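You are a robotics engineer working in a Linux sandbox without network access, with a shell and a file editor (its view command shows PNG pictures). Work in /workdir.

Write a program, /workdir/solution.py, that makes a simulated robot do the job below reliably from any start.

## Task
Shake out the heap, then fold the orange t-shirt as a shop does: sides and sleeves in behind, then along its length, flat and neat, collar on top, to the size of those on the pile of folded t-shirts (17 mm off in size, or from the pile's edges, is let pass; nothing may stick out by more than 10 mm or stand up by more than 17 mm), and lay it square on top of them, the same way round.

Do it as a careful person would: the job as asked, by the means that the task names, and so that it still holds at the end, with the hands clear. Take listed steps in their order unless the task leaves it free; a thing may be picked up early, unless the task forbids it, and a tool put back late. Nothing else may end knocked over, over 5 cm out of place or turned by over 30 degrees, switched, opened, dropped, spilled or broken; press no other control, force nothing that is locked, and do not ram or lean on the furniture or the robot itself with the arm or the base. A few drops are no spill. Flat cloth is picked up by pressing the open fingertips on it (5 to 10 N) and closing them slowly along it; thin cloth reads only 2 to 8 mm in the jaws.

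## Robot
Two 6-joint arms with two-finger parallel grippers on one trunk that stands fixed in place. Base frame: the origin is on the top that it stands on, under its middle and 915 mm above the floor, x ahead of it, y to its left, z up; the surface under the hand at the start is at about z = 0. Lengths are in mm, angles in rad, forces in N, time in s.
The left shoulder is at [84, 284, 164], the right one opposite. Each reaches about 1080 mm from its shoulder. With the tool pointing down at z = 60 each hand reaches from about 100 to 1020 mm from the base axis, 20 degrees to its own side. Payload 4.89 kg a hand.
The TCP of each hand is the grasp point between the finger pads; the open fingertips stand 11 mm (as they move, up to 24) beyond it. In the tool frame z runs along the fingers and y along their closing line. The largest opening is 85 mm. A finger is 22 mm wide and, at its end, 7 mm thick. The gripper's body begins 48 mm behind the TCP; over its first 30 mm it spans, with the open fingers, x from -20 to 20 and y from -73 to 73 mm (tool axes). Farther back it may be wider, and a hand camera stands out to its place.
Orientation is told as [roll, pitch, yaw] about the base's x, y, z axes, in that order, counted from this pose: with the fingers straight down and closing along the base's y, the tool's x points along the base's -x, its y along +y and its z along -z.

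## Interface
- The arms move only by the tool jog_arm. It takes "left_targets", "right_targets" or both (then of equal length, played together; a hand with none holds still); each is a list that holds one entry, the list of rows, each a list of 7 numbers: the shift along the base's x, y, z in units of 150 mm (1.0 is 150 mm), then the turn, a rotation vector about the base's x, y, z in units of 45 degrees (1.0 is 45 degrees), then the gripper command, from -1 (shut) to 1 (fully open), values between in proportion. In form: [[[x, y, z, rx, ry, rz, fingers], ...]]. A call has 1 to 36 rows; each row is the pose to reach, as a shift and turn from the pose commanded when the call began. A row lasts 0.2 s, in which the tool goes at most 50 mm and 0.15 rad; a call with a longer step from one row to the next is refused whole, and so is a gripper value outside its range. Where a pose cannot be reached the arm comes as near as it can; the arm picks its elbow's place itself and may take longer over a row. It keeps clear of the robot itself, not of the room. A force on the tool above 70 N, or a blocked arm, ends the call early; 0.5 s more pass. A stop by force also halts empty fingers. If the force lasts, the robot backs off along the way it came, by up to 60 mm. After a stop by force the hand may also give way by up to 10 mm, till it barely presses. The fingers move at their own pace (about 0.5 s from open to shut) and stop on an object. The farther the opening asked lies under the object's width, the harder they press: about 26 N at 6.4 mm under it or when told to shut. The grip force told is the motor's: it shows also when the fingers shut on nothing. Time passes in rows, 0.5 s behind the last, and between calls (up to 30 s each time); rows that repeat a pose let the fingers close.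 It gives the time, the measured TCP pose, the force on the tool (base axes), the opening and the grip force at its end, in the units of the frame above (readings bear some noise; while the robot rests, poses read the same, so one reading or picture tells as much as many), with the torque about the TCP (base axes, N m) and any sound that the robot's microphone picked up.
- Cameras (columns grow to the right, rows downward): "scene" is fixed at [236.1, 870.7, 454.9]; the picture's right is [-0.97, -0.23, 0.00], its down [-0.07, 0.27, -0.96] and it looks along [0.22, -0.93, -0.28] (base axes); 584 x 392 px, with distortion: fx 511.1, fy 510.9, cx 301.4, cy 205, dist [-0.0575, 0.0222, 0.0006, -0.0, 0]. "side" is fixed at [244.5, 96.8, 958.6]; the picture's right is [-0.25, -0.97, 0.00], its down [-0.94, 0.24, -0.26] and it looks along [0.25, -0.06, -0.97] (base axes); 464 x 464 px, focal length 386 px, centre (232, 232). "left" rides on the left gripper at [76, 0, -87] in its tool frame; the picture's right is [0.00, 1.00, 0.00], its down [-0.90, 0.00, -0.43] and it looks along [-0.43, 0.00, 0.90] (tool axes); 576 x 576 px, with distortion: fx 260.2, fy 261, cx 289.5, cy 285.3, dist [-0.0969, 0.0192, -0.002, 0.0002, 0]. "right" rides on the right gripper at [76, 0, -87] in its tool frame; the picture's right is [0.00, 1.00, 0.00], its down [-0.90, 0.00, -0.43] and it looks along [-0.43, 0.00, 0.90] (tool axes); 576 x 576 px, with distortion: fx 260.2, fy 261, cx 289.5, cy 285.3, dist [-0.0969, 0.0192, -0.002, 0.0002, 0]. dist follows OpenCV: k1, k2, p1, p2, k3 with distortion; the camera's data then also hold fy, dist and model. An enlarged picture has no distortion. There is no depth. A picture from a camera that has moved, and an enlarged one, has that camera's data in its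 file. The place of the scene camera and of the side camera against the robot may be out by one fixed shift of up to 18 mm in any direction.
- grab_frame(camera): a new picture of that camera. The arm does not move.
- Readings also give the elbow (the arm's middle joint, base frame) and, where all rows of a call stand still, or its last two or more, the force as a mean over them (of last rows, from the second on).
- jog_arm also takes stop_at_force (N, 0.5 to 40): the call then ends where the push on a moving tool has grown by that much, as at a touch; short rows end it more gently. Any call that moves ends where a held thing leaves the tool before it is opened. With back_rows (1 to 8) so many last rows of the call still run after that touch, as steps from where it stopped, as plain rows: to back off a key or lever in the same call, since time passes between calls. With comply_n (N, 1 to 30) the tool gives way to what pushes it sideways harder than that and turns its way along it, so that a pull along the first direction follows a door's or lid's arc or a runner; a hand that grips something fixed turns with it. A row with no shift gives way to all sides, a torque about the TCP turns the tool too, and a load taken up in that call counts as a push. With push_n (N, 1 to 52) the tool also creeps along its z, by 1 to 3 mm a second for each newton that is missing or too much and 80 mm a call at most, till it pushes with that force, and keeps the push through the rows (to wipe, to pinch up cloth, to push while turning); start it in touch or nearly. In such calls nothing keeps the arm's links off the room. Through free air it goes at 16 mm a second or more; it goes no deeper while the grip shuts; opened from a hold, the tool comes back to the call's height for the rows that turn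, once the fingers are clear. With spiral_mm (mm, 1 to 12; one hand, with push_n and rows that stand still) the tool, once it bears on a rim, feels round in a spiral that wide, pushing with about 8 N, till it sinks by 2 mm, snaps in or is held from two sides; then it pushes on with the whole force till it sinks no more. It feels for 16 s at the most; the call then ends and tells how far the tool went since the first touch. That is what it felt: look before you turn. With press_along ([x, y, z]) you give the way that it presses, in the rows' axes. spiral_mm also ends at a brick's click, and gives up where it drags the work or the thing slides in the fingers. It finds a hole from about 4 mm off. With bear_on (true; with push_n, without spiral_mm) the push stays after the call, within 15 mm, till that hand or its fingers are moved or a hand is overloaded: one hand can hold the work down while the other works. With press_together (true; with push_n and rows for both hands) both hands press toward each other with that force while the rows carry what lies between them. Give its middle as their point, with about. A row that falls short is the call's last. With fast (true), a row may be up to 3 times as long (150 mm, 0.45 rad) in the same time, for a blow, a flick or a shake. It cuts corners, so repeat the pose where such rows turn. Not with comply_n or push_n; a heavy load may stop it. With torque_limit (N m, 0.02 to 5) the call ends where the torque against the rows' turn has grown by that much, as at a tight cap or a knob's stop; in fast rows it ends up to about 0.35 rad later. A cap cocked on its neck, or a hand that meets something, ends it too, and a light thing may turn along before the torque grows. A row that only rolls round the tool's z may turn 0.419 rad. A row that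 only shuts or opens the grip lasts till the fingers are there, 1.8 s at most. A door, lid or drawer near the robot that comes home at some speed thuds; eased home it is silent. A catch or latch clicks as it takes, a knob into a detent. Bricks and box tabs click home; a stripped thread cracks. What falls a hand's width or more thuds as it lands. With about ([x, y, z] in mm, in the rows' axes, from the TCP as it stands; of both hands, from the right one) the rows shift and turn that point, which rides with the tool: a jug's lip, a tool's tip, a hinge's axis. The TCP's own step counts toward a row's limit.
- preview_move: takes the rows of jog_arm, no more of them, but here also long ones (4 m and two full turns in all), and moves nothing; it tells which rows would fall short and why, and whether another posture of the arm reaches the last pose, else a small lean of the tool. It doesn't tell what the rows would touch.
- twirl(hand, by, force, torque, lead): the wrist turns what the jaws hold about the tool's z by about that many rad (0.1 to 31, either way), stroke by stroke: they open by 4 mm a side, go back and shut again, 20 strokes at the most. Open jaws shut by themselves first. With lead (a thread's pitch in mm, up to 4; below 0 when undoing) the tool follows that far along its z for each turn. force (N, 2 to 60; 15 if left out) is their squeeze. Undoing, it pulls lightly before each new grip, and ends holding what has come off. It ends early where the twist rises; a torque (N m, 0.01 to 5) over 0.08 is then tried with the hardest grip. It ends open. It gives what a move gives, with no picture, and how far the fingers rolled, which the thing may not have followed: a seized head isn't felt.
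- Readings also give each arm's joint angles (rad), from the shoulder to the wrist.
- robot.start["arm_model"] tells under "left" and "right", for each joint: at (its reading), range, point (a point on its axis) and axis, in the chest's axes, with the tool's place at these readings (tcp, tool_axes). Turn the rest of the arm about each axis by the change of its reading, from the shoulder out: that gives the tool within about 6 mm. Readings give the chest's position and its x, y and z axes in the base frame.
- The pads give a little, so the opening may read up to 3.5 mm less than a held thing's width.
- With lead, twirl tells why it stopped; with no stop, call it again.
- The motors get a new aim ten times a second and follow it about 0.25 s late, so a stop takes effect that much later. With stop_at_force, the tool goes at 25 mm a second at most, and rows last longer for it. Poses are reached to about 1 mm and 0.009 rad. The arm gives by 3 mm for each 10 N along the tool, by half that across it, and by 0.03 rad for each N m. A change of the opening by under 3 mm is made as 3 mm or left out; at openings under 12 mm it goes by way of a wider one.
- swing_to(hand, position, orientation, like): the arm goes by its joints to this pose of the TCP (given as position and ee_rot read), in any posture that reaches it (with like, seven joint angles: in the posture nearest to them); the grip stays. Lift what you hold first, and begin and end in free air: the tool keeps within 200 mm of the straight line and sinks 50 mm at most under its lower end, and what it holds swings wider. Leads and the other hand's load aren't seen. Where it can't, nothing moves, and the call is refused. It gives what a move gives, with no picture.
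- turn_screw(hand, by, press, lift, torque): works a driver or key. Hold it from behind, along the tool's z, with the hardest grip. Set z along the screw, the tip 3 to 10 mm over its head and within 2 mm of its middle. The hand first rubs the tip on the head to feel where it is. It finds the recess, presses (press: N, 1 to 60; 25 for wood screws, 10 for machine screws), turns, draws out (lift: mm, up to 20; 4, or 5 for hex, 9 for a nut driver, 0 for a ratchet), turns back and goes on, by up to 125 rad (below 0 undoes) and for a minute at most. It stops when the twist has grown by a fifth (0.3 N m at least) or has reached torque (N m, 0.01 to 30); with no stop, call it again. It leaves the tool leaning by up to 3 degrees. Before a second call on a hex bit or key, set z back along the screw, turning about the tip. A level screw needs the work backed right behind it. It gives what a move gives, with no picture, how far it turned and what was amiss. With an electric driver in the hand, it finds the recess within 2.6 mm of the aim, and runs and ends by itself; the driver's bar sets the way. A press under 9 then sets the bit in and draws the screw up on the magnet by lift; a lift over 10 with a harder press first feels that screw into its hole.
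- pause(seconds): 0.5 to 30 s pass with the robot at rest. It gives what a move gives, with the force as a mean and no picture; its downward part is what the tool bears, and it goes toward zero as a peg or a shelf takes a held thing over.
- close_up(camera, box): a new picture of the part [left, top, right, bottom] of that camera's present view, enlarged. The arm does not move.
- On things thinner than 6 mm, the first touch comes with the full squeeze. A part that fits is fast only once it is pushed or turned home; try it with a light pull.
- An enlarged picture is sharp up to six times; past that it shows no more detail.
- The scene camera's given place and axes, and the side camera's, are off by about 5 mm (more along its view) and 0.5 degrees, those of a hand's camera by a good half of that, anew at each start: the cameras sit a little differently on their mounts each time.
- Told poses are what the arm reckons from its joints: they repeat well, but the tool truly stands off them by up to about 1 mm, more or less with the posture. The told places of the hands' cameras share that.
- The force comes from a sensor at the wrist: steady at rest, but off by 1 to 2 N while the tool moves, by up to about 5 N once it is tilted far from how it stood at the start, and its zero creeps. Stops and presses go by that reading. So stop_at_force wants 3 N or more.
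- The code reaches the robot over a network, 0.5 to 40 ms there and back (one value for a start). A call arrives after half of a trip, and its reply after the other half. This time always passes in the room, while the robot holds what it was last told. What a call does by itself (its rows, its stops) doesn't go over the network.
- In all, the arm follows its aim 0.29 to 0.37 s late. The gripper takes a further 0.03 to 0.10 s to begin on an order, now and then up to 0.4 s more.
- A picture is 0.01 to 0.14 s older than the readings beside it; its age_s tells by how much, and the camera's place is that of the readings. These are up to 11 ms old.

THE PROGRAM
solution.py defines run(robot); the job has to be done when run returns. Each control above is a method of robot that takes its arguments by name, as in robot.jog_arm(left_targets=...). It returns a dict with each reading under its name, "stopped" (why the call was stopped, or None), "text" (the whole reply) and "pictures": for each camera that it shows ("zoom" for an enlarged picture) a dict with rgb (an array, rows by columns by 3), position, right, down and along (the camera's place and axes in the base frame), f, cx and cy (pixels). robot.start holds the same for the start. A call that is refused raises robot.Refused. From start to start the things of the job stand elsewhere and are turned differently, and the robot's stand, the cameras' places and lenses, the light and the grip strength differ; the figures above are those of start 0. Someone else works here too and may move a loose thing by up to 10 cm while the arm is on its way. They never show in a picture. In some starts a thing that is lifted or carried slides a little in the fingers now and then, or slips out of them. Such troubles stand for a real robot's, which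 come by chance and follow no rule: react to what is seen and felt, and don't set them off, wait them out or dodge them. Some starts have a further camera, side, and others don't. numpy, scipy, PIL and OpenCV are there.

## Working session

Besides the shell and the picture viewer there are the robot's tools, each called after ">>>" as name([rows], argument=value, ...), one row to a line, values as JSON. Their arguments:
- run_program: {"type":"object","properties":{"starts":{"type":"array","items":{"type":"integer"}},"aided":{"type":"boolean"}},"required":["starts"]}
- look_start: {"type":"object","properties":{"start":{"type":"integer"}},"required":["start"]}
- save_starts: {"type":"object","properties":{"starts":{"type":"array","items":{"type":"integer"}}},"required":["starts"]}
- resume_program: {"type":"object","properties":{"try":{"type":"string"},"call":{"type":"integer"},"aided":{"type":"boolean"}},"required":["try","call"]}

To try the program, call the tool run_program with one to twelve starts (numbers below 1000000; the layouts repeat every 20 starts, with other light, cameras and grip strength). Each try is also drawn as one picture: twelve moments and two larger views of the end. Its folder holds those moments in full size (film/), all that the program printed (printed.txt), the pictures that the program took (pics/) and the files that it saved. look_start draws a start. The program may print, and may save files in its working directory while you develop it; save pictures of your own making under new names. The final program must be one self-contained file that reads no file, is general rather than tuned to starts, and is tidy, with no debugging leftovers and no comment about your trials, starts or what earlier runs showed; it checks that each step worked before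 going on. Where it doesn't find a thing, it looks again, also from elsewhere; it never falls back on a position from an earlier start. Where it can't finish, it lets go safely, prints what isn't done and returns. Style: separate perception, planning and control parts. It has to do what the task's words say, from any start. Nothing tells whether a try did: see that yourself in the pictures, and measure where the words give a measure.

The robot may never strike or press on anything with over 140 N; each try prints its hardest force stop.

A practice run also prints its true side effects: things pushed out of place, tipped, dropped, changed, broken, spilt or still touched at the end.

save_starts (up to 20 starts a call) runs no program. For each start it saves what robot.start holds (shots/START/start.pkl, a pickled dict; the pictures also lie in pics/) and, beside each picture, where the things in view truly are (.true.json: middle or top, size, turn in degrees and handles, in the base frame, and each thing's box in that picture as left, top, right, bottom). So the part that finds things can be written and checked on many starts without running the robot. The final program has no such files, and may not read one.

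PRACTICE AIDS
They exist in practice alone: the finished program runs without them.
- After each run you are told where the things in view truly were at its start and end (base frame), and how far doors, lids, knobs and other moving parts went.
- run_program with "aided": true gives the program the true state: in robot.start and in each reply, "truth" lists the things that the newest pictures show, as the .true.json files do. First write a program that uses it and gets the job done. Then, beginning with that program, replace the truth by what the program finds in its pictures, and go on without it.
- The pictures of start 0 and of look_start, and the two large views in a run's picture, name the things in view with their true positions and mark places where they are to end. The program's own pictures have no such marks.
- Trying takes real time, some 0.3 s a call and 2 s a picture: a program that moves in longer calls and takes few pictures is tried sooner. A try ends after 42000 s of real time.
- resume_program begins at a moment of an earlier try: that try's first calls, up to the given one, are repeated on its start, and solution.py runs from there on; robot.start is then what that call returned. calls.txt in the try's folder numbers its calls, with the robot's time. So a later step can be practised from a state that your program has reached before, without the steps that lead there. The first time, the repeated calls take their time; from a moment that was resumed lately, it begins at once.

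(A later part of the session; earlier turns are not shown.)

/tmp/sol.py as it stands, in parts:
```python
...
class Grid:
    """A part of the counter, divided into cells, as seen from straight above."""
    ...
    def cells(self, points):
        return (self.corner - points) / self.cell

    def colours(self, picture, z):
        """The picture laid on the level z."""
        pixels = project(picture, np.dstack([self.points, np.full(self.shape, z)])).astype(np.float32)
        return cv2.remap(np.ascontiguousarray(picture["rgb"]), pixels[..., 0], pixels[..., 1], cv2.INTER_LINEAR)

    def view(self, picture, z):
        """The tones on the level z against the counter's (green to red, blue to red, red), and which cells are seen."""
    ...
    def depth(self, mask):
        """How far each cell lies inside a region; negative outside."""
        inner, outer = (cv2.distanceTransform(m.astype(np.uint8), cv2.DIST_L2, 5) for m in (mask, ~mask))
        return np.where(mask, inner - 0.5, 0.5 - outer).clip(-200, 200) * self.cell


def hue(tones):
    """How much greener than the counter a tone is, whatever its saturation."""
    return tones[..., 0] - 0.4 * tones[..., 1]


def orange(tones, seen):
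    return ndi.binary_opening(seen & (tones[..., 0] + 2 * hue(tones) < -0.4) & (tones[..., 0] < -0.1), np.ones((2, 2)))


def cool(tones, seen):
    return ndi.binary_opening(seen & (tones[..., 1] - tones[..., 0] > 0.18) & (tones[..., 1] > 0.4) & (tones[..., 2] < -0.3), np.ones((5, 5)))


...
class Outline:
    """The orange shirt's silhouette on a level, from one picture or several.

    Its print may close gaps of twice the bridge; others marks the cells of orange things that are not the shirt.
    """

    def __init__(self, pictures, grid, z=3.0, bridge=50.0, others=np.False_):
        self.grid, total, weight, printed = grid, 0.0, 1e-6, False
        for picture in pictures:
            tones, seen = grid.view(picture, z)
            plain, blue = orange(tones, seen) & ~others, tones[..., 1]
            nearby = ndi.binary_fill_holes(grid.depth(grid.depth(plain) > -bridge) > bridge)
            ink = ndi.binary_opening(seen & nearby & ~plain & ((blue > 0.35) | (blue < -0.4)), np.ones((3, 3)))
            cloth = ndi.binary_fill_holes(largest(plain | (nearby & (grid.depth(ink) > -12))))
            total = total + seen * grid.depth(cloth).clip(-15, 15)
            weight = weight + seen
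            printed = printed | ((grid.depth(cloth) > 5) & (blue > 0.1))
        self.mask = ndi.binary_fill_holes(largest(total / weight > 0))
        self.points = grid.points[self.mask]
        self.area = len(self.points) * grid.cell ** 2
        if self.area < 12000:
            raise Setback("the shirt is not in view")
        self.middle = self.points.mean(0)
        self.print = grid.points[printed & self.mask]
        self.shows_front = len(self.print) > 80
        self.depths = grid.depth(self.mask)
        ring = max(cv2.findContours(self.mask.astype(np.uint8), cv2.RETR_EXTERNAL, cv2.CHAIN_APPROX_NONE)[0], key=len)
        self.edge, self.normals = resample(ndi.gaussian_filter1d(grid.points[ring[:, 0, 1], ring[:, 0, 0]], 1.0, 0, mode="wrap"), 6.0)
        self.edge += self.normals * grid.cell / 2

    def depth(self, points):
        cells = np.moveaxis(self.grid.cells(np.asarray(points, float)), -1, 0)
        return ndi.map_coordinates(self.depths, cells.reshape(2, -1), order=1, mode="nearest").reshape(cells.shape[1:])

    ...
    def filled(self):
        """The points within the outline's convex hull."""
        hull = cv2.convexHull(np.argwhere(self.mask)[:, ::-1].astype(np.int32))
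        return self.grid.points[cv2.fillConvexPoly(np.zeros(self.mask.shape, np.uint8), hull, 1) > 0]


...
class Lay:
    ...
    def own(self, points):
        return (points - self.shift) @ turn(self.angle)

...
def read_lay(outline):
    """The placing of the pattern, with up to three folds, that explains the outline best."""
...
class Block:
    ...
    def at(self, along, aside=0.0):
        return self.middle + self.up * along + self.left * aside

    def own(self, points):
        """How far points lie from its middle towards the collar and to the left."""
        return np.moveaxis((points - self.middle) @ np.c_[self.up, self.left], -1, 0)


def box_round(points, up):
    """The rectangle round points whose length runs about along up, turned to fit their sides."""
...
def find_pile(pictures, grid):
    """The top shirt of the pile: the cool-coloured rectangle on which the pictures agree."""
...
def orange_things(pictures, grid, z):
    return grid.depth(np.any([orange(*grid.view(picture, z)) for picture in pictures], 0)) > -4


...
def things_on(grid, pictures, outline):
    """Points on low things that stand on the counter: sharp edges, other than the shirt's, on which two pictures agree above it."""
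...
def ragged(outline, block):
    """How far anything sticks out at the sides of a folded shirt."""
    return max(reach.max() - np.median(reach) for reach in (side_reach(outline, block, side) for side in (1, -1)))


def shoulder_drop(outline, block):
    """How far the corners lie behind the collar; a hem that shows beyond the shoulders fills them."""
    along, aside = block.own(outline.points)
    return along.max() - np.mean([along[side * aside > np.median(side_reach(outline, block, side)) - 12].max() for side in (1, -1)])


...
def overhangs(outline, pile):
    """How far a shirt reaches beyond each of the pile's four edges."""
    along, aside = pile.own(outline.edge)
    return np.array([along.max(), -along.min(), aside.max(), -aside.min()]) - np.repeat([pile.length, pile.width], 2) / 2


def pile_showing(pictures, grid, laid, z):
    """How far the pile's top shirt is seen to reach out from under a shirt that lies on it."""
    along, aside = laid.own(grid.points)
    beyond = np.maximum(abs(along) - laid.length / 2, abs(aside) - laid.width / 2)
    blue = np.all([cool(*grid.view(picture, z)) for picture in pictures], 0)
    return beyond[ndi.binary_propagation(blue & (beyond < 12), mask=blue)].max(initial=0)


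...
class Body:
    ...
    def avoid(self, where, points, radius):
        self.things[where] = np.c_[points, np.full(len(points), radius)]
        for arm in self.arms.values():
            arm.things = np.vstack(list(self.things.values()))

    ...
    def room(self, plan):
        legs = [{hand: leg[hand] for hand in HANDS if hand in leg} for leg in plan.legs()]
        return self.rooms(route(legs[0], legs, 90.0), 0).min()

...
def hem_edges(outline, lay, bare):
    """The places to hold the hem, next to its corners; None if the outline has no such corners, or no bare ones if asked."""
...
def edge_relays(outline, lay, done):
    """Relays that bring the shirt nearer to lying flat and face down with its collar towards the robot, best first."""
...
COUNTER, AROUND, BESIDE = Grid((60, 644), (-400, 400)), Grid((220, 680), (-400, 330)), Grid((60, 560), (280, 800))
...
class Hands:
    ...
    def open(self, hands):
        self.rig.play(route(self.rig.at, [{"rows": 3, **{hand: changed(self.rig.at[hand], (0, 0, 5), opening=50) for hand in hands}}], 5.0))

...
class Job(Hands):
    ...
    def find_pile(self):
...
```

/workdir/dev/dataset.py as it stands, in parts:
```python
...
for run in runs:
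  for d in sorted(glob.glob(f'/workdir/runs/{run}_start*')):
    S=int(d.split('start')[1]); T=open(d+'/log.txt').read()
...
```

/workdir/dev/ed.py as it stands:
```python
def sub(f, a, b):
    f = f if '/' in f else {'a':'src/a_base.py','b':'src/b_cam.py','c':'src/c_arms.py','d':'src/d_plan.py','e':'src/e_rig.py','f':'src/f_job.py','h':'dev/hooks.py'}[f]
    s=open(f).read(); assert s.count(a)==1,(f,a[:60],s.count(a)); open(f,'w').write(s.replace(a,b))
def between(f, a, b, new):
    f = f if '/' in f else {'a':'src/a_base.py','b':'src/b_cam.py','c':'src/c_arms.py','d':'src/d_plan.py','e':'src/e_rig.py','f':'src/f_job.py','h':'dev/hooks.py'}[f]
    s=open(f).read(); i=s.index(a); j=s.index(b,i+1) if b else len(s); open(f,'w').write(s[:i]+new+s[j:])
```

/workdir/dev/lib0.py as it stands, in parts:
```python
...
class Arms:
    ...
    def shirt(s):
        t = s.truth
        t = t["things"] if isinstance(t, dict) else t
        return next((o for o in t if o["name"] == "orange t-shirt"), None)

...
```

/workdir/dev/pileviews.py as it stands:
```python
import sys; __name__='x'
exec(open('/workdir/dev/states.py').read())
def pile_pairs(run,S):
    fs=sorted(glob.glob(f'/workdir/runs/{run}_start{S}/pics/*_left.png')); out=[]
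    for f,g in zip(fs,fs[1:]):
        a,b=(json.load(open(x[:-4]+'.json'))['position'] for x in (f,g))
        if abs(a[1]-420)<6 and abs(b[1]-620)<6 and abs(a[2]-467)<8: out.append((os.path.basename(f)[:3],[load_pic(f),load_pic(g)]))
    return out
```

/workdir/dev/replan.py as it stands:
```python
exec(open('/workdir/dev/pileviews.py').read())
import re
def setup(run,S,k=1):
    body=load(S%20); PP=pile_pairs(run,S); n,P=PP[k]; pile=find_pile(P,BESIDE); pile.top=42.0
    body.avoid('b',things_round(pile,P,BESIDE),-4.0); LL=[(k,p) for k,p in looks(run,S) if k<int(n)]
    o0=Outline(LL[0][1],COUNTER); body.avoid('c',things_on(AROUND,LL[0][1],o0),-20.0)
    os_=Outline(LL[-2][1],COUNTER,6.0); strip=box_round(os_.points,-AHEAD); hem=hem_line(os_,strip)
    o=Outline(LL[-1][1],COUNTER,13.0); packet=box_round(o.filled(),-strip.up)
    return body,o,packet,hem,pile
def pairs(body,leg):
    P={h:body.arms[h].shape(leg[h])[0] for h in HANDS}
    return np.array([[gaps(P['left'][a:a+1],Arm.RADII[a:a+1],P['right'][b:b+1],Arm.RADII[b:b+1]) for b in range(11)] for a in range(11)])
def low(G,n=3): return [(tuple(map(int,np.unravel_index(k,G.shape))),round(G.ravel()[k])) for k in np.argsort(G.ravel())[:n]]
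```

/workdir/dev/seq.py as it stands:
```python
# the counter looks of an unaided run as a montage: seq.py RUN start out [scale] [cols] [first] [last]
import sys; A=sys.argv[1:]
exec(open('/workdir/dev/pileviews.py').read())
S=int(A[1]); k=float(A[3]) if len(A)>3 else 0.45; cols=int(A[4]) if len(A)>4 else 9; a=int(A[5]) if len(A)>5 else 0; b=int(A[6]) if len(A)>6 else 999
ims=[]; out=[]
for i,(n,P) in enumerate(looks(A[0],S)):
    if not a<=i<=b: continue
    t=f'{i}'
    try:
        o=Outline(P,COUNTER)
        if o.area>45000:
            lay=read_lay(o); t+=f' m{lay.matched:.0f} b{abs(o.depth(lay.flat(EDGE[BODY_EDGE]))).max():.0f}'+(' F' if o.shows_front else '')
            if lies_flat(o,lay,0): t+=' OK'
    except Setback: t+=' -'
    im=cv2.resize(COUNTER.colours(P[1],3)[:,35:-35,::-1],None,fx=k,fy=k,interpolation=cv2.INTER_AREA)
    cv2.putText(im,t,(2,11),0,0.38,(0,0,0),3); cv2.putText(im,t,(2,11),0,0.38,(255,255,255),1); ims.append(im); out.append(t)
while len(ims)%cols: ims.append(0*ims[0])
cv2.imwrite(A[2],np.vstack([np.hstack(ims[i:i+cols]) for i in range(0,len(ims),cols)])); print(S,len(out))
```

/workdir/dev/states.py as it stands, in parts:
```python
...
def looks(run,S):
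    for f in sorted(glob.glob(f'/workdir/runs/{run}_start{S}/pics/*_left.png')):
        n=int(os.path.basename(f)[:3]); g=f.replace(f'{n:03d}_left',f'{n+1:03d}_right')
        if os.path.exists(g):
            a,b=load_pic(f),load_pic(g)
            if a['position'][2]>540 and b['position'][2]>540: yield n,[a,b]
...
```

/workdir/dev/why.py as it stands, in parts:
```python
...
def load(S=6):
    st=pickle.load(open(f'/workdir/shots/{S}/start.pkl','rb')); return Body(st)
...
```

```bash
cd /workdir && cat > /tmp/t2.py <<'E'
exec(open('/workdir/dev/pileviews.py').read())
S=61; PP=pile_pairs('026',S); ims=[]
for n,P in PP:
    p=find_pile(P,BESIDE)
    if p is not None: pile,oth=p,orange_things(P,BESIDE,p.top+20); P0=P
P=PP[-1][1]; g=Grid(*(pile.middle[:,None]+[-170,200]),1.0)
for pics in (P0,P):
  row=[]
  for p in pics:
    im=g.colours(p,54)[:,:,::-1].copy(); m=orange(*g.view(p,54)); 
    cv2.drawContours(im,cv2.findContours(m.astype(np.uint8),cv2.RETR_LIST,cv2.CHAIN_APPROX_NONE)[0],-1,(0,255,0),1)
    o=orange_things(P0,g,pile.top+20); cv2.drawContours(im,cv2.findContours(o.astype(np.uint8),cv2.RETR_LIST,cv2.CHAIN_APPROX_NONE)[0],-1,(255,0,255),1)
    cv2.polylines(im,[np.array([g.cells(pile.at(a*pile.length/2,s*pile.width/2))[::-1] for a,s in ((1,1),(1,-1),(-1,-1),(-1,1))]).round().astype(np.int32)],True,(255,255,0),1)
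    row.append(im)
  ims.append(np.hstack(row))
cv2.imwrite('/tmp/a.png',cv2.resize(np.vstack(ims),None,fx=1.3,fy=1.3))
E
python3 /tmp/t2.py
```

```text
(no output)
```

View /tmp/a.png

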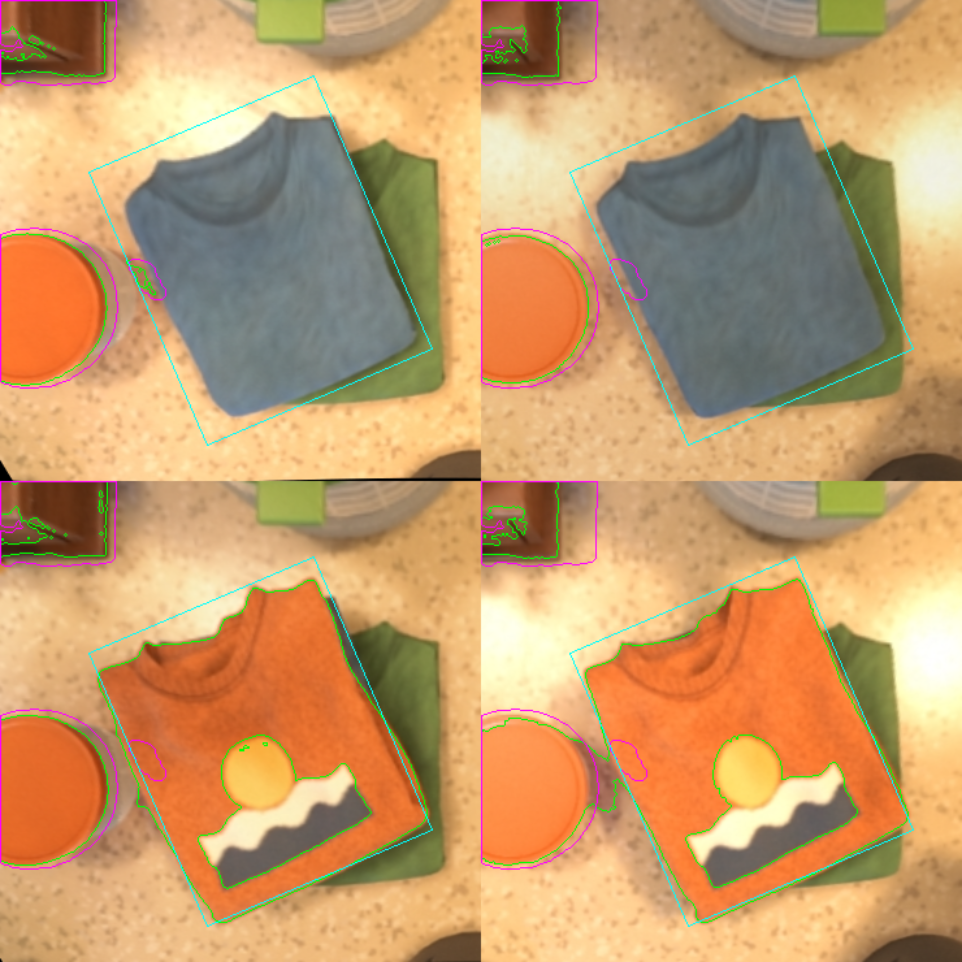

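```bash
cd /workdir && cat > /tmp/t3.py <<'E'
exec(open('/workdir/dev/pileviews.py').read())
rows=[]
for S in (61,68,62):
    PP=pile_pairs('026',S)
    for n,P in PP:
        p=find_pile(P,BESIDE)
        if p is not None: pile=p
    P=PP[-1][1]; g=Grid(*(pile.middle[:,None]+[-150,160]),2.0); row=[]
    for p in P:
        t,seen=g.view(p,54); sc=t[...,0]+2*hue(t)
        al,asd=pile.own(g.points); ins=(abs(al-40)<30)&(abs(asd)<80)
        print(S,np.percentile(sc[ins],[2,50,90]).round(2),np.percentile(t[...,0][ins],[2,50,90]).round(2))
        row+= [cv2.applyColorMap(np.clip(-sc*200,0,255).astype(np.uint8),cv2.COLORMAP_TURBO),cv2.applyColorMap(np.clip(-t[...,0]*400,0,255).astype(np.uint8),cv2.COLORMAP_TURBO)]
    rows.append(np.hstack(row))
cv2.imwrite('/tmp/a.png',cv2.resize(np.vstack(rows),None,fx=1.8,fy=1.8,interpolation=cv2.INTER_NEAREST))
E
python3 /tmp/t3.py
```

```text
61 [-0.78 -0.71 -0.64] [-0.52 -0.46 -0.42]
61 [-5.41 -0.72 -0.64] [-2.04 -0.49 -0.43]
68 [-0.75 -0.67 -0.61] [-0.51 -0.46 -0.43]
68 [-0.74 -0.66 -0.6 ] [-0.5  -0.46 -0.43]
62 [-0.75 -0.69 -0.66] [-0.5  -0.46 -0.45]
62 [-0.75 -0.69 -0.65] [-0.52 -0.47 -0.45]
```

View /tmp/a.png

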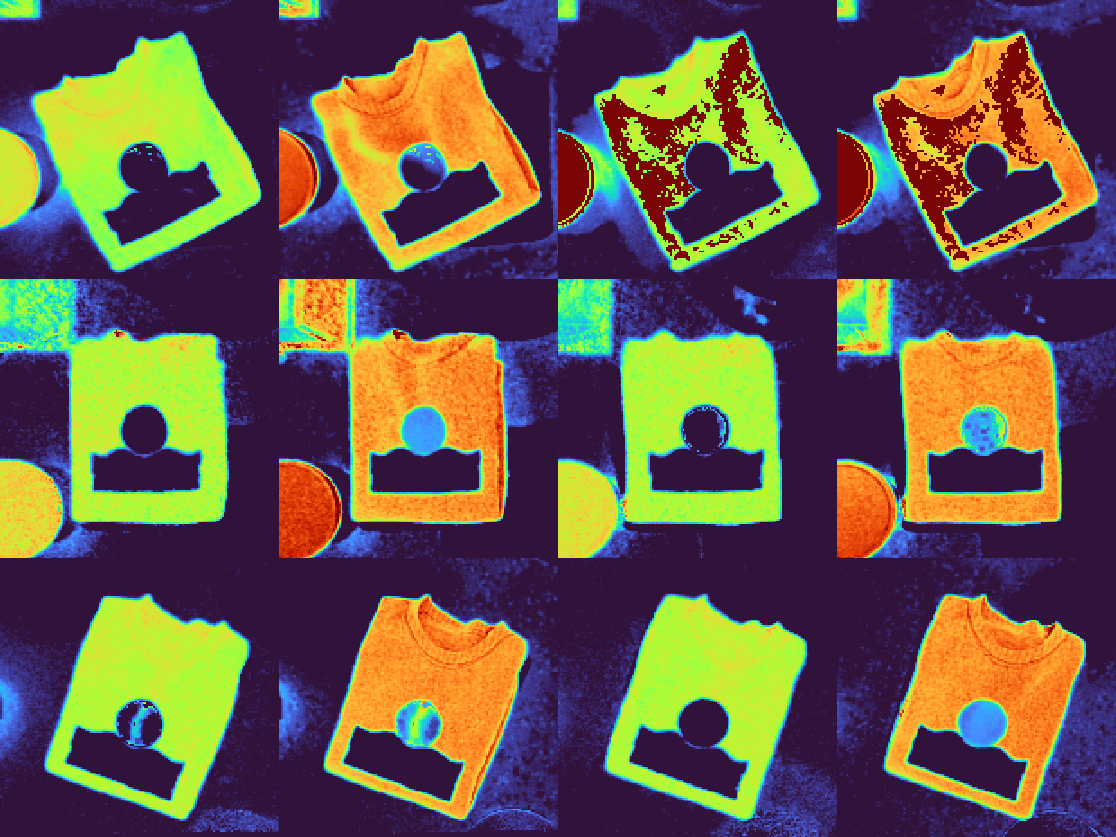

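```bash
cd /workdir && cat > /tmp/t4.py <<'E'
exec(open('/workdir/dev/pileviews.py').read())
old=orange
def strict(k):
    return lambda tones,seen: ndi.binary_opening(seen & (tones[..., 0] + 2 * hue(tones) < -0.4) & (tones[..., 0] < -k), np.ones((2, 2)))
for run in ('025','026'):
  for d in sorted(glob.glob(f'/workdir/runs/{run}_start*')):
    S=int(d.split('start')[1]); pile=None; count=0
    for n,P in pile_pairs(run,S):
        orange=old
        p=find_pile(P,BESIDE)
        if p is not None: pile,oth,count=p,orange_things(P,BESIDE,p.top+20),0; pile.top=42.; continue
        count+=1
        if count>1: continue
        out=[]
        for k in (0.1,0.26,0.32):
            orange=strict(k)
            try: o=Outline(P,BESIDE,54,0.0,oth)
            except Setback: out.append('-'); continue
            b=box_round(o.filled(),pile.up)
            out.append(f'{b.width:.0f}x{b.length:.0f} r{ragged(o,b):.0f} d{shoulder_drop(o,b):.0f} o{overhangs(o,pile).round().astype(int).tolist()}'.replace(', ',','))
        print(S,n,*out,sep=' | ',flush=True)
E
python3 /tmp/t4.py
```

```text
26 | 468 | 182x220 r3 d8 o[-6,-5,-5,4] | 181x216 r6 d9 o[-6,-5,-6,4] | 180x215 r5 d7 o[-7,-7,-7,4]
40 | 115 | 182x219 r3 d5 o[-9,-3,-5,2] | 182x218 r2 d5 o[-9,-4,-6,2] | 180x218 r2 d5 o[-9,-4,-6,1]
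42 | 205 | 195x219 r3 d16 o[0,-14,-1,10] | 194x215 r4 d17 o[-1,-18,-2,10] | 192x209 r2 d16 o[-1,-22,-3,8]
43 | 174 | 183x220 r4 d11 o[-5,-7,-4,2] | 181x219 r4 d11 o[-5,-9,-6,2] | 180x216 r5 d9 o[-7,-10,-6,2]
45 | 174 | 191x222 r5 d25 o[-4,-5,10,-1] | 187x220 r4 d17 o[-4,-10,9,-2] | 169x217 r47 d12 o[-4,-17,6,-2]
45 | 445 | 184x209 r2 d8 o[-9,-11,-3,-4] | 182x203 r4 d8 o[-9,-17,-4,-4] | -
47 | 185 | 188x231 r2 d13 o[-4,5,-2,8] | 187x230 r2 d13 o[-5,3,-2,8] | 185x229 r2 d12 o[-4,2,-4,8]
57 | 271 | 175x222 r2 d7 o[-9,-4,-7,-2] | 167x223 r40 d6 o[-9,-7,-9,-2] | -
81 | 218 | 185x216 r6 d8 o[-15,-5,9,-1] | 183x214 r6 d8 o[-16,-8,7,-1] | 111x209 r29 d6 o[-16,-9,-71,-1]
81 | 400 | 184x225 r5 d11 o[-5,-5,0,-3] | 177x220 r15 d7 o[-5,-9,-2,-3] | 88x213 r17 d11 o[-7,-13,-91,-3]
88 | 118 | 179x214 r4 d4 o[-12,-14,-1,1] | 177x211 r4 d5 o[-12,-16,-2,1] | 175x207 r2 d4 o[-14,-18,-6,1]
99 | 283 | 188x223 r4 d15 o[-9,2,-2,4] | 187x221 r5 d16 o[-9,1,-2,3] | 188x212 r5 d18 o[-9,-8,-2,2]
60 | 116 | 191x227 r3 d12 o[-4,1,7,-2] | 190x225 r2 d12 o[-4,-1,6,-2] | 188x224 r3 d13 o[-5,-2,5,-2]
61 | 158 | 238x219 r15 d53 o[-4,-7,35,30] | 232x218 r16 d51 o[-4,-8,26,30] | 229x216 r16 d41 o[-5,-9,25,30]
61 | 483 | 195x226 r8 d10 o[-4,1,5,13] | 193x224 r7 d10 o[-5,0,3,13] | 191x223 r7 d10 o[-5,-2,1,13]
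61 | 701 | 196x225 r14 d11 o[-9,-2,17,-1] | 189x224 r4 d9 o[-10,-2,5,-1] | 188x223 r3 d9 o[-11,-3,4,-2]
61 | 915 | 195x222 r10 d9 o[-11,2,12,3] | 189x221 r5 d9 o[-12,0,3,3] | 188x220 r5 d9 o[-12,0,1,3]
62 | 116 | 177x223 r3 d12 o[1,-6,-8,-2] | 175x224 r2 d13 o[1,-6,-9,-2] | 174x222 r1 d11 o[-1,-6,-10,-2]
63 | 121 | 182x220 r4 d12 o[-6,-4,-2,3] | 178x215 r6 d11 o[-6,-6,-8,2] | -
64 | 327 | 186x224 r4 d11 o[2,-6,0,1] | 185x223 r4 d11 o[1,-8,-1,1] | 183x220 r5 d11 o[1,-11,-2,0]
65 | 242 | 175x220 r1 d10 o[-5,-5,-3,-5] | 173x218 r1 d10 o[-4,-6,-4,-6] | 172x216 r4 d12 o[-5,-8,-4,-7]
65 | 587 | 178x229 r5 d11 o[1,-3,1,-7] | 176x228 r4 d11 o[0,-5,0,-8] | 175x226 r4 d11 o[0,-7,-1,-9]
66 | 179 | 180x230 r4 d24 o[0,1,2,-2] | 178x229 r4 d24 o[0,1,0,-1] | 174x226 r3 d22 o[-2,-1,-2,-3]
67 | 181 | 182x219 r3 d9 o[-6,-6,-8,6] | 181x218 r3 d9 o[-6,-6,-9,6] | 179x216 r2 d8 o[-6,-7,-10,5]
68 | 178 | 169x216 r6 d9 o[-14,-4,-12,8] | 169x214 r4 d9 o[-15,-5,-12,8] | 167x214 r6 d9 o[-15,-7,-13,8]
69 | 119 | 186x232 r1 d15 o[-6,8,0,2] | 185x231 r3 d15 o[-6,8,-1,2] | 184x229 r3 d14 o[-6,7,-2,1]
69 | 395 | 181x224 r3 d9 o[-7,5,-4,5] | 180x224 r6 d11 o[-7,4,-4,4] | 178x222 r2 d9 o[-7,4,-4,4]
70 | 388 | 180x213 r2 d8 o[-15,-5,-5,-2] | 177x213 r3 d11 o[-15,-5,-7,-2] | 173x210 r2 d23 o[-17,-7,-13,-3]
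70 | 920 | 180x216 r2 d8 o[-6,-5,8,-6] | 176x216 r1 d8 o[-6,-5,1,-6] | 172x217 r5 d7 o[-7,-6,-6,-7]
71 | 166 | 189x222 r2 d13 o[-4,-6,7,-1] | 189x221 r3 d14 o[-4,-6,5,-1] | 189x210 r4 d15 o[-4,-12,2,-1]
```

```bash
cd /workdir && python3 - <<'E'
exec(open('/workdir/dev/ed.py').read())
sub('b','''    Its print may close gaps of twice the bridge; others marks the cells of orange things that are not the shirt.
    """

    def __init__(self, pictures, grid, z=3.0, bridge=50.0, others=np.False_):''','''    Its print may close gaps of twice the bridge. Others marks the cells of orange things that are not the shirt;
    what has less than the share purity of the shirt's redness is only its glow.
    """

    def __init__(self, pictures, grid, z=3.0, bridge=50.0, others=np.False_, purity=0.0):''')
sub('b','''            nearby = ndi.binary_fill_holes(grid.depth(grid.depth(plain) > -bridge) > bridge)''','''            plain &= tones[..., 0] < purity * np.median(tones[plain, 0] if plain.any() else 0)
            nearby = ndi.binary_fill_holes(grid.depth(grid.depth(plain) > -bridge) > bridge)''')
sub('b','''    blue = np.all([cool(''','''    blue = np.any([cool(''')
E
cat src/*.py > /tmp/sol.py
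cat > /tmp/t4.py <<'E'
exec(open('/workdir/dev/pileviews.py').read())
for run in ('025','026'):
  for d in sorted(glob.glob(f'/workdir/runs/{run}_start*')):
    S=int(d.split('start')[1]); pile=None; count=0
    for n,P in pile_pairs(run,S):
        p=find_pile(P,BESIDE)
        if p is not None: pile,oth,count=p,orange_things(P,BESIDE,p.top+20),0; pile.top=42.; continue
        count+=1
        if count>1: continue
        out=[]
        for k in (0.0,0.5,0.58):
            try: o=Outline(P,BESIDE,54,0.0,oth,k)
            except Setback: out.append('-'); continue
            b=box_round(o.filled(),pile.up)
            out.append(f'{b.width:.0f}x{b.length:.0f} r{ragged(o,b):.0f} d{shoulder_drop(o,b):.0f} o{overhangs(o,pile).round().astype(int).tolist()}'.replace(', ',','))
        print(S,n,*out,round(pile_showing(P,BESIDE,b,32)),sep=' | ',flush=True)
E
python3 /tmp/t4.py
```

```text
26 | 468 | 182x220 r3 d8 o[-6,-5,-5,4] | 182x218 r4 d9 o[-6,-5,-5,4] | 181x216 r6 d9 o[-6,-6,-5,4] | 0
40 | 115 | 182x219 r3 d5 o[-9,-3,-5,2] | 182x219 r2 d5 o[-9,-3,-5,2] | 182x218 r3 d6 o[-9,-4,-6,2] | 0
42 | 205 | 195x219 r3 d16 o[0,-14,-1,10] | 194x218 r4 d17 o[-1,-16,-1,10] | 194x217 r4 d17 o[-1,-17,-2,10] | 14
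43 | 174 | 183x220 r4 d11 o[-5,-7,-4,2] | 182x220 r4 d11 o[-5,-9,-5,2] | 181x220 r4 d12 o[-5,-9,-6,2] | 0
45 | 174 | 191x222 r5 d25 o[-4,-5,10,-1] | 191x222 r5 d25 o[-3,-5,10,-1] | 191x222 r5 d24 o[-4,-5,10,-1] | 0
45 | 445 | 184x209 r2 d8 o[-9,-11,-3,-4] | 184x209 r2 d8 o[-9,-10,-3,-4] | 182x210 r1 d8 o[-9,-11,-3,-4] | 1
47 | 185 | 188x231 r2 d13 o[-4,5,-2,8] | 187x230 r2 d13 o[-5,3,-2,8] | 187x230 r2 d13 o[-5,2,-3,8] | 0
57 | 271 | 175x222 r2 d7 o[-9,-4,-7,-2] | 175x221 r2 d7 o[-9,-5,-8,-2] | 174x221 r3 d7 o[-9,-5,-8,-2] | 1
81 | 218 | 185x216 r6 d8 o[-15,-5,9,-1] | 185x215 r6 d8 o[-15,-6,8,-1] | 184x215 r5 d7 o[-16,-6,8,-1] | 6
81 | 400 | 184x225 r5 d11 o[-5,-5,0,-3] | 184x225 r5 d11 o[-5,-5,0,-3] | 184x224 r4 d10 o[-5,-5,-1,-2] | 0
88 | 118 | 179x214 r4 d4 o[-12,-14,-1,1] | 179x212 r4 d4 o[-12,-15,-1,1] | 178x211 r3 d5 o[-12,-16,-2,1] | 67
99 | 283 | 188x223 r4 d15 o[-9,2,-2,4] | 188x223 r4 d15 o[-9,2,-2,4] | 188x222 r4 d16 o[-10,1,-2,3] | 1
60 | 116 | 191x227 r3 d12 o[-4,1,7,-2] | 190x226 r2 d12 o[-4,0,6,-1] | 190x225 r2 d12 o[-4,-1,6,-2] | 0
61 | 158 | 238x219 r15 d53 o[-4,-7,35,30] | 227x212 r14 d33 o[-10,-8,25,28] | 227x210 r14 d37 o[-11,-9,25,28] | 6
61 | 483 | 195x226 r8 d10 o[-4,1,5,13] | 187x219 r6 d8 o[-12,-1,0,8] | 186x218 r6 d6 o[-12,-2,0,8] | 0
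61 | 701 | 196x225 r14 d11 o[-9,-2,17,-1] | 189x225 r4 d10 o[-10,-2,5,-1] | 188x223 r3 d9 o[-10,-2,4,-1] | 0
61 | 915 | 195x222 r10 d9 o[-11,2,12,3] | 190x221 r5 d9 o[-11,1,4,3] | 189x221 r5 d9 o[-12,0,2,3] | 0
62 | 116 | 177x223 r3 d12 o[1,-6,-8,-2] | 176x224 r2 d13 o[1,-6,-8,-1] | 175x224 r2 d13 o[1,-6,-9,-2] | 0
63 | 121 | 182x220 r4 d12 o[-6,-4,-2,3] | 182x218 r4 d12 o[-6,-4,-2,3] | 182x218 r4 d12 o[-6,-4,-2,3] | 0
64 | 327 | 186x224 r4 d11 o[2,-6,0,1] | 185x224 r5 d12 o[2,-7,0,1] | 185x223 r4 d11 o[2,-8,-1,1] | 0
65 | 242 | 175x220 r1 d10 o[-5,-5,-3,-5] | 174x219 r2 d11 o[-4,-5,-3,-6] | 173x218 r2 d11 o[-4,-7,-4,-6] | 0
65 | 587 | 178x229 r5 d11 o[1,-3,1,-7] | 177x229 r3 d12 o[1,-4,0,-7] | 176x228 r4 d11 o[0,-5,-1,-8] | 0
66 | 179 | 180x230 r4 d24 o[0,1,2,-2] | 179x230 r5 d26 o[0,1,2,-1] | 178x229 r4 d27 o[0,1,0,-2] | 3
67 | 181 | 182x219 r3 d9 o[-6,-6,-8,6] | 182x218 r3 d9 o[-6,-6,-8,6] | 180x218 r2 d8 o[-6,-7,-9,6] | 0
68 | 178 | 169x216 r6 d9 o[-14,-4,-12,8] | 169x215 r3 d9 o[-15,-5,-12,8] | 169x214 r4 d9 o[-15,-5,-12,8] | 0
69 | 119 | 186x232 r1 d15 o[-6,8,0,2] | 185x232 r2 d14 o[-5,8,-1,2] | 185x231 r3 d15 o[-6,8,-1,2] | 0
69 | 395 | 181x224 r3 d9 o[-7,5,-4,5] | 180x224 r6 d10 o[-7,5,-4,5] | 180x224 r6 d11 o[-7,4,-4,4] | 0
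70 | 388 | 180x213 r2 d8 o[-15,-5,-5,-2] | 179x213 r2 d9 o[-15,-5,-5,-2] | 179x213 r3 d8 o[-15,-5,-7,-3] | 0
70 | 920 | 180x216 r2 d8 o[-6,-5,8,-6] | 179x216 r2 d8 o[-6,-5,7,-6] | 178x216 r1 d8 o[-6,-5,5,-6] | 0
71 | 166 | 189x222 r2 d13 o[-4,-6,7,-1] | 189x222 r2 d13 o[-4,-6,7,-1] | 189x221 r3 d14 o[-4,-6,6,-1] | 0
```

```bash
cd /workdir && python3 - <<'E'
exec(open('/workdir/dev/ed.py').read())
sub('b','''            plain &= tones[..., 0] < purity * np.median(tones[plain, 0] if plain.any() else 0)''','''            plain &= tones[..., 0] < purity * max(np.median(tones[plain, 0] if plain.any() else 0), -0.48)''')
E
cat src/*.py > /tmp/sol.py; sed -i "s/for run in ('025','026')/for run in ('026',)/; s/_start\*/_start6[18]/; s/(0.0,0.5,0.58)/(0.0,0.5)/; s/if count>1: continue/pass/" /tmp/t4.py; python3 /tmp/t4.py; python3 dev/seq.py 026 61 /tmp/a.png 0.42 9
```

```text
61 | 158 | 238x219 r15 d53 o[-4,-7,35,30] | 233x218 r16 d51 o[-4,-8,26,30] | 10
61 | 167 | 238x220 r16 d55 o[-3,-7,34,30] | 234x219 r16 d50 o[-3,-8,27,30] | 9
61 | 483 | 195x226 r8 d10 o[-4,1,5,13] | 194x225 r7 d11 o[-4,1,4,13] | 0
61 | 491 | 195x226 r7 d13 o[-3,1,6,14] | 194x226 r6 d11 o[-3,1,4,14] | 0
61 | 701 | 196x225 r14 d11 o[-9,-2,17,-1] | 189x225 r5 d10 o[-10,-2,5,-1] | 0
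61 | 709 | 195x224 r12 d12 o[-8,-2,17,-1] | 189x225 r5 d10 o[-9,-3,6,-1] | 0
61 | 915 | 195x222 r10 d9 o[-11,2,12,3] | 190x221 r5 d9 o[-11,1,4,3] | 0
61 | 992 | 194x226 r9 d10 o[-5,3,13,4] | 189x226 r4 d10 o[-5,3,4,4] | 0
68 | 178 | 169x216 r6 d9 o[-14,-4,-12,8] | 169x215 r3 d9 o[-15,-5,-12,8] | 0
68 | 285 | 171x217 r1 d9 o[-12,-2,2,3] | 171x212 r3 d7 o[-14,-3,3,2] | 27
61 55
```

View /tmp/a.png

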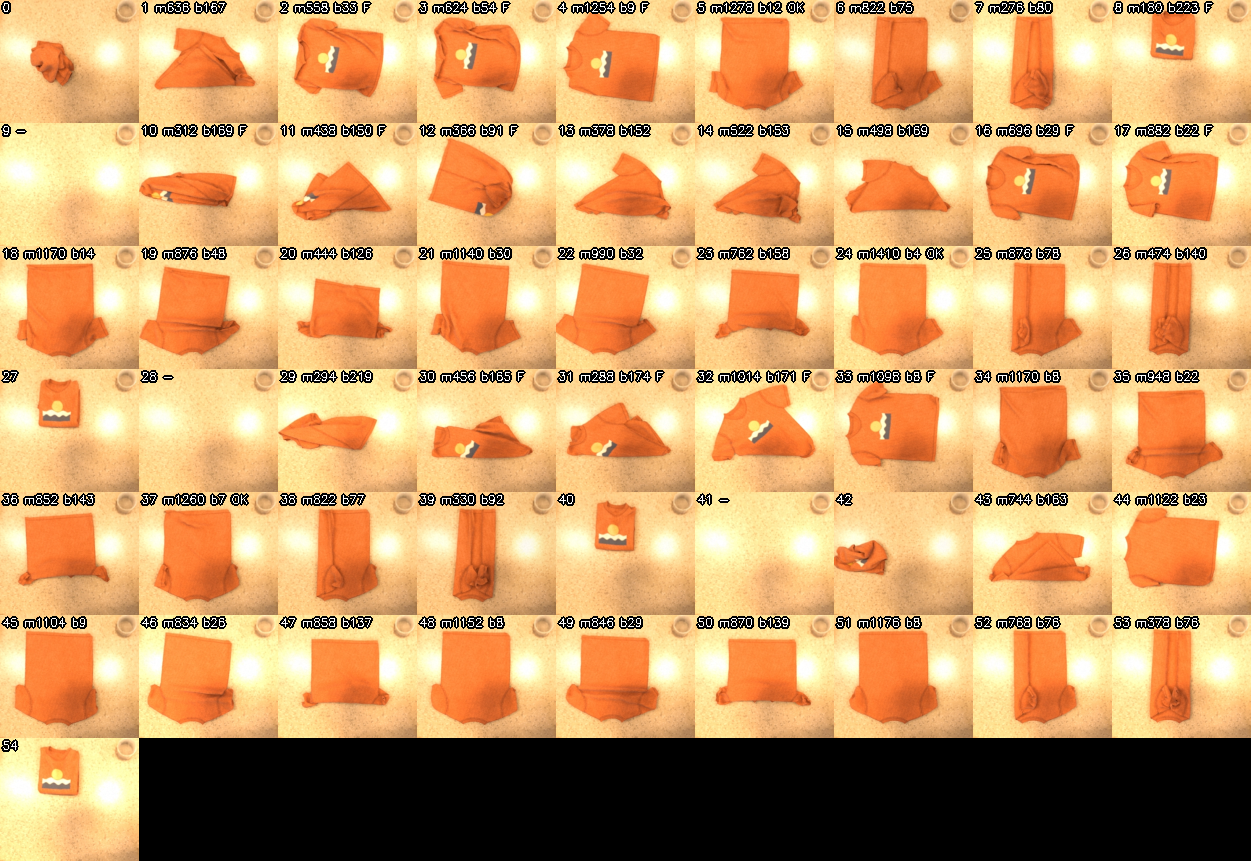

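```bash
cd /workdir && python3 - <<'E'
exec(open('/workdir/dev/pileviews.py').read())
L=list(looks('026',61)); g=Grid((100,760),(-130,230),1.5); ims=[]
for i in (5,7,8,26,27):
    ims.append(g.colours(L[i][1][1],6)[:,:,::-1])
print([L[i][0] for i in (5,6,7,8)])
cv2.imwrite('/tmp/a.png',np.hstack(ims))
E
awk '$1>=108 && $1<=135' runs/026_start61/calls.txt | tr '\n' ';'; python3 dev/seq.py 026 70 /tmp/b.png 0.42 9
```

```text
[97, 110, 124, 136]
108 163.0 s jog_arm;109 167.3 s jog_arm;110 169.5 s jog_arm;111 172.3 s jog_arm;112 172.3 s grab_frame;113 172.3 s grab_frame;114 173.6 s jog_arm;115 173.6 s grab_frame;116 174.7 s jog_arm;117 174.7 s grab_frame;118 196.5 s preview_move;119 196.5 s preview_move;120 196.5 s preview_move;121 198.8 s jog_arm;122 200.6 s jog_arm;123 202.0 s jog_arm;124 203.7 s jog_arm;125 206.0 s jog_arm;126 206.0 s grab_frame;127 206.0 s grab_frame;128 214.2 s jog_arm;129 219.7 s jog_arm;130 222.0 s jog_arm;131 224.3 s jog_arm;132 224.3 s grab_frame;133 225.3 s jog_arm;134 225.4 s grab_frame;135 226.7 s jog_arm;70 60
```

View /tmp/a.png

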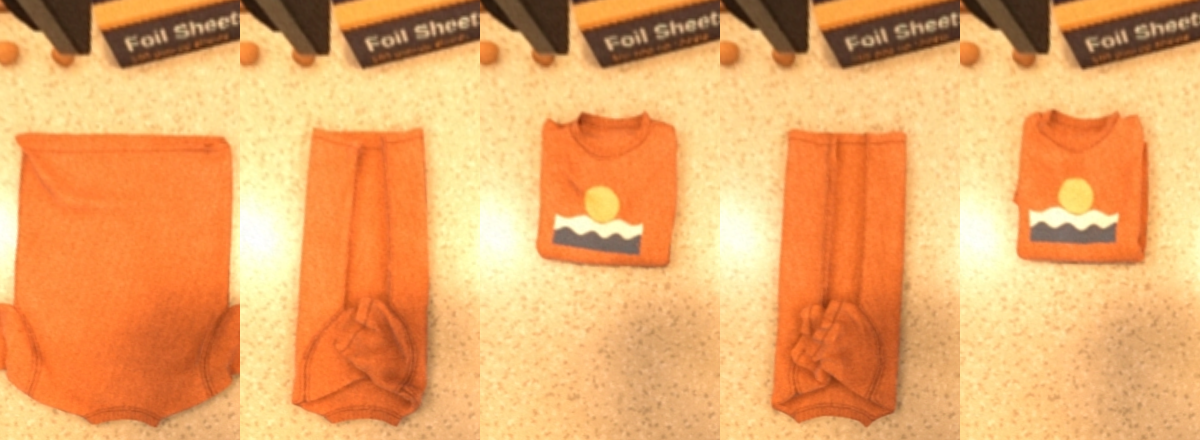

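View /tmp/b.png

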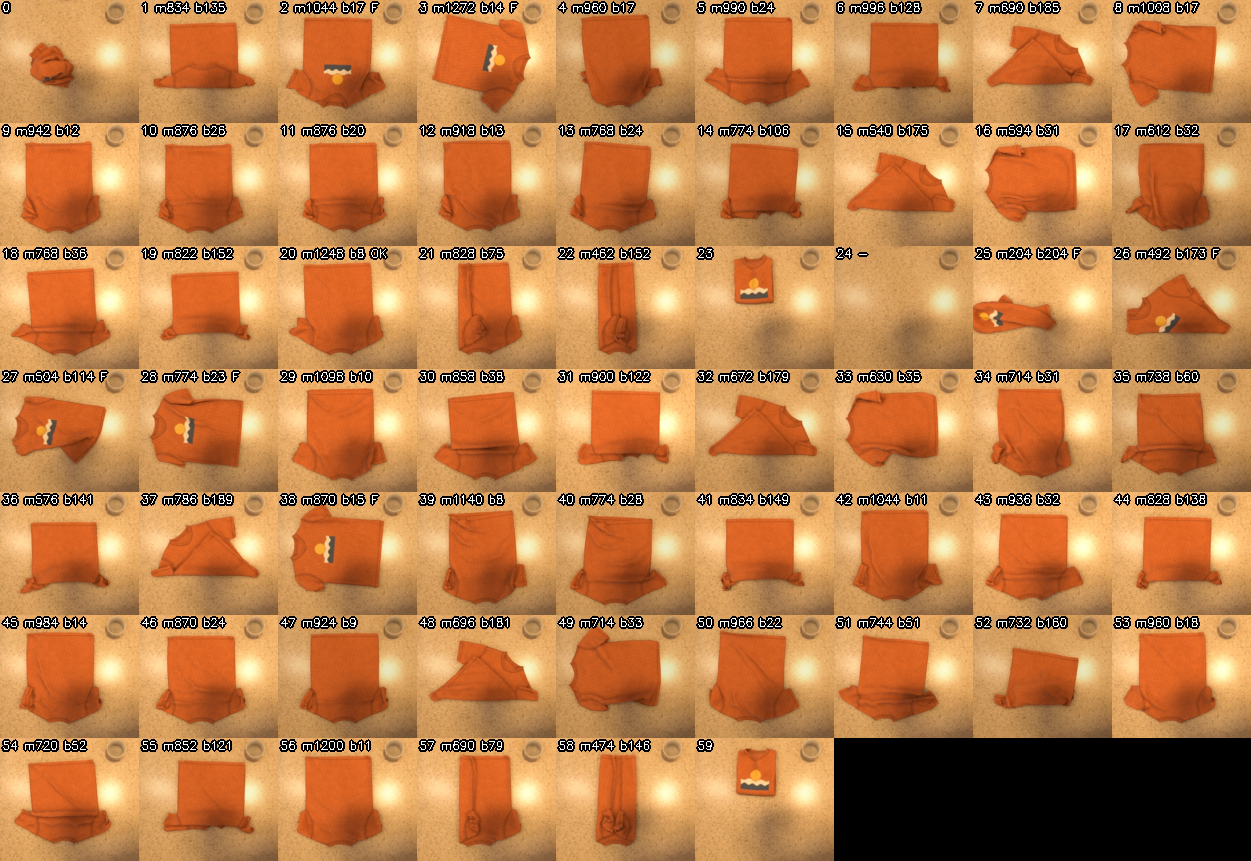

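```bash
cd /workdir && cat > /tmp/t5.py <<'E'
exec(open('/workdir/dev/replan.py').read())
S=70; L=list(looks('026',S)); body=load(S%20); o0=Outline(L[0][1],COUNTER); T=things_on(AROUND,L[0][1],o0); body.avoid('c',T,-20.0)
ims=[]
for i in (6,14,31,36):
    o=Outline(L[i][1],COUNTER); lay=read_lay(o)
    e=hem_edges(o,lay,False); print(i,np.round(e).tolist() if e else None)
    im=AROUND.colours(L[i][1][1],3)[:,:,::-1].copy()
    for p in T: cv2.circle(im,tuple(AROUND.cells(p[:2])[::-1].round().astype(int).tolist()),0,(255,0,0),-1)
    for p in e or []: cv2.circle(im,tuple(AROUND.cells(p)[::-1].round().astype(int).tolist()),3,(0,255,0),-1)
    ims.append(im)
    for g in itertools.islice(edge_relays(o,lay,[1]),3):
        for p in g[:4]: print('   ',round(np.degrees(p.spin)),p.drag.round(),round(body.room(p)),why(body,p)[1][:70])
cv2.imwrite('/tmp/a.png',cv2.resize(np.vstack([np.hstack(ims[:2]),np.hstack(ims[2:])]),None,fx=1.5,fy=1.5))
E
python3 /tmp/t5.py | cut -c1-110 | awk 'NR<=30'
```

```text
6 [[539.0, 141.0], [538.0, -151.0]]
    1 [ 1. -0.] 11 right things row 1/42 [ 535. -151.   37.] yaw 89
    1 [ 1. -0.] 11 right things row 1/42 [ 535. -151.   37.] yaw -91
    1 [ 1. -0.] 11 right things row 1/42 [ 535. -151.   37.] yaw 89
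    1 [ 1. -0.] 11 right things row 1/42 [ 535. -151.   37.] yaw -91
    75 [0. 1.] 11 right things row 1/42 [ 535. -151.   37.] yaw 89
    75 [0. 1.] 11 right things row 1/42 [ 535. -151.   37.] yaw -91
    75 [0. 1.] -197 left roll row 26/42 [ 169. -184.  220.] yaw 164
    75 [0. 1.] -197 left roll row 26/42 [ 169. -184.  220.] yaw 164
    -105 [0. 1.] -13 left far row 16/42 [501. -69. 555.] yaw -16
    -105 [0. 1.] -277 right roll row 0/42 [ 535. -151.   69.] yaw 269
    -105 [0. 1.] -33 left roll row 39/42 [571. 176.  33.] yaw -196
    -105 [0. 1.] -277 right roll row 0/42 [ 535. -151.   69.] yaw 269
14 [[550.0, 143.0], [530.0, -141.0]]
    5 [ 1. -0.] 6 right things row 1/42 [ 527. -141.   37.] yaw 85
    5 [ 1. -0.] 6 right things row 1/42 [ 527. -141.   37.] yaw -95
    5 [ 1. -0.] 6 right things row 1/42 [ 527. -141.   37.] yaw 85
    5 [ 1. -0.] 6 right things row 1/42 [ 527. -141.   37.] yaw -95
    79 [0. 1.] 6 right things row 1/42 [ 527. -141.   37.] yaw 85
    79 [0. 1.] 6 right things row 1/42 [ 527. -141.   37.] yaw -95
    79 [0. 1.] -197 left roll row 26/42 [ 169. -185.  220.] yaw 164
    79 [0. 1.] -197 left roll row 26/42 [ 169. -185.  220.] yaw 164
    -101 [0. 1.] -13 left far row 16/42 [501. -68. 555.] yaw -16
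    -101 [0. 1.] -259 right roll row 0/42 [ 527. -141.   69.] yaw 265
    -101 [0. 1.] -33 left roll row 39/42 [572. 177.  33.] yaw -196
    -101 [0. 1.] -259 right roll row 0/42 [ 527. -141.   69.] yaw 265
31 [[548.0, 144.0], [538.0, -149.0]]
    1 [ 1. -0.] 10 right things row 1/42 [ 535. -149.   37.] yaw 89
    1 [ 1. -0.] 10 right things row 1/42 [ 535. -149.   37.] yaw -91
    1 [ 1. -0.] 10 right things row 1/42 [ 535. -149.   37.] yaw 89
```

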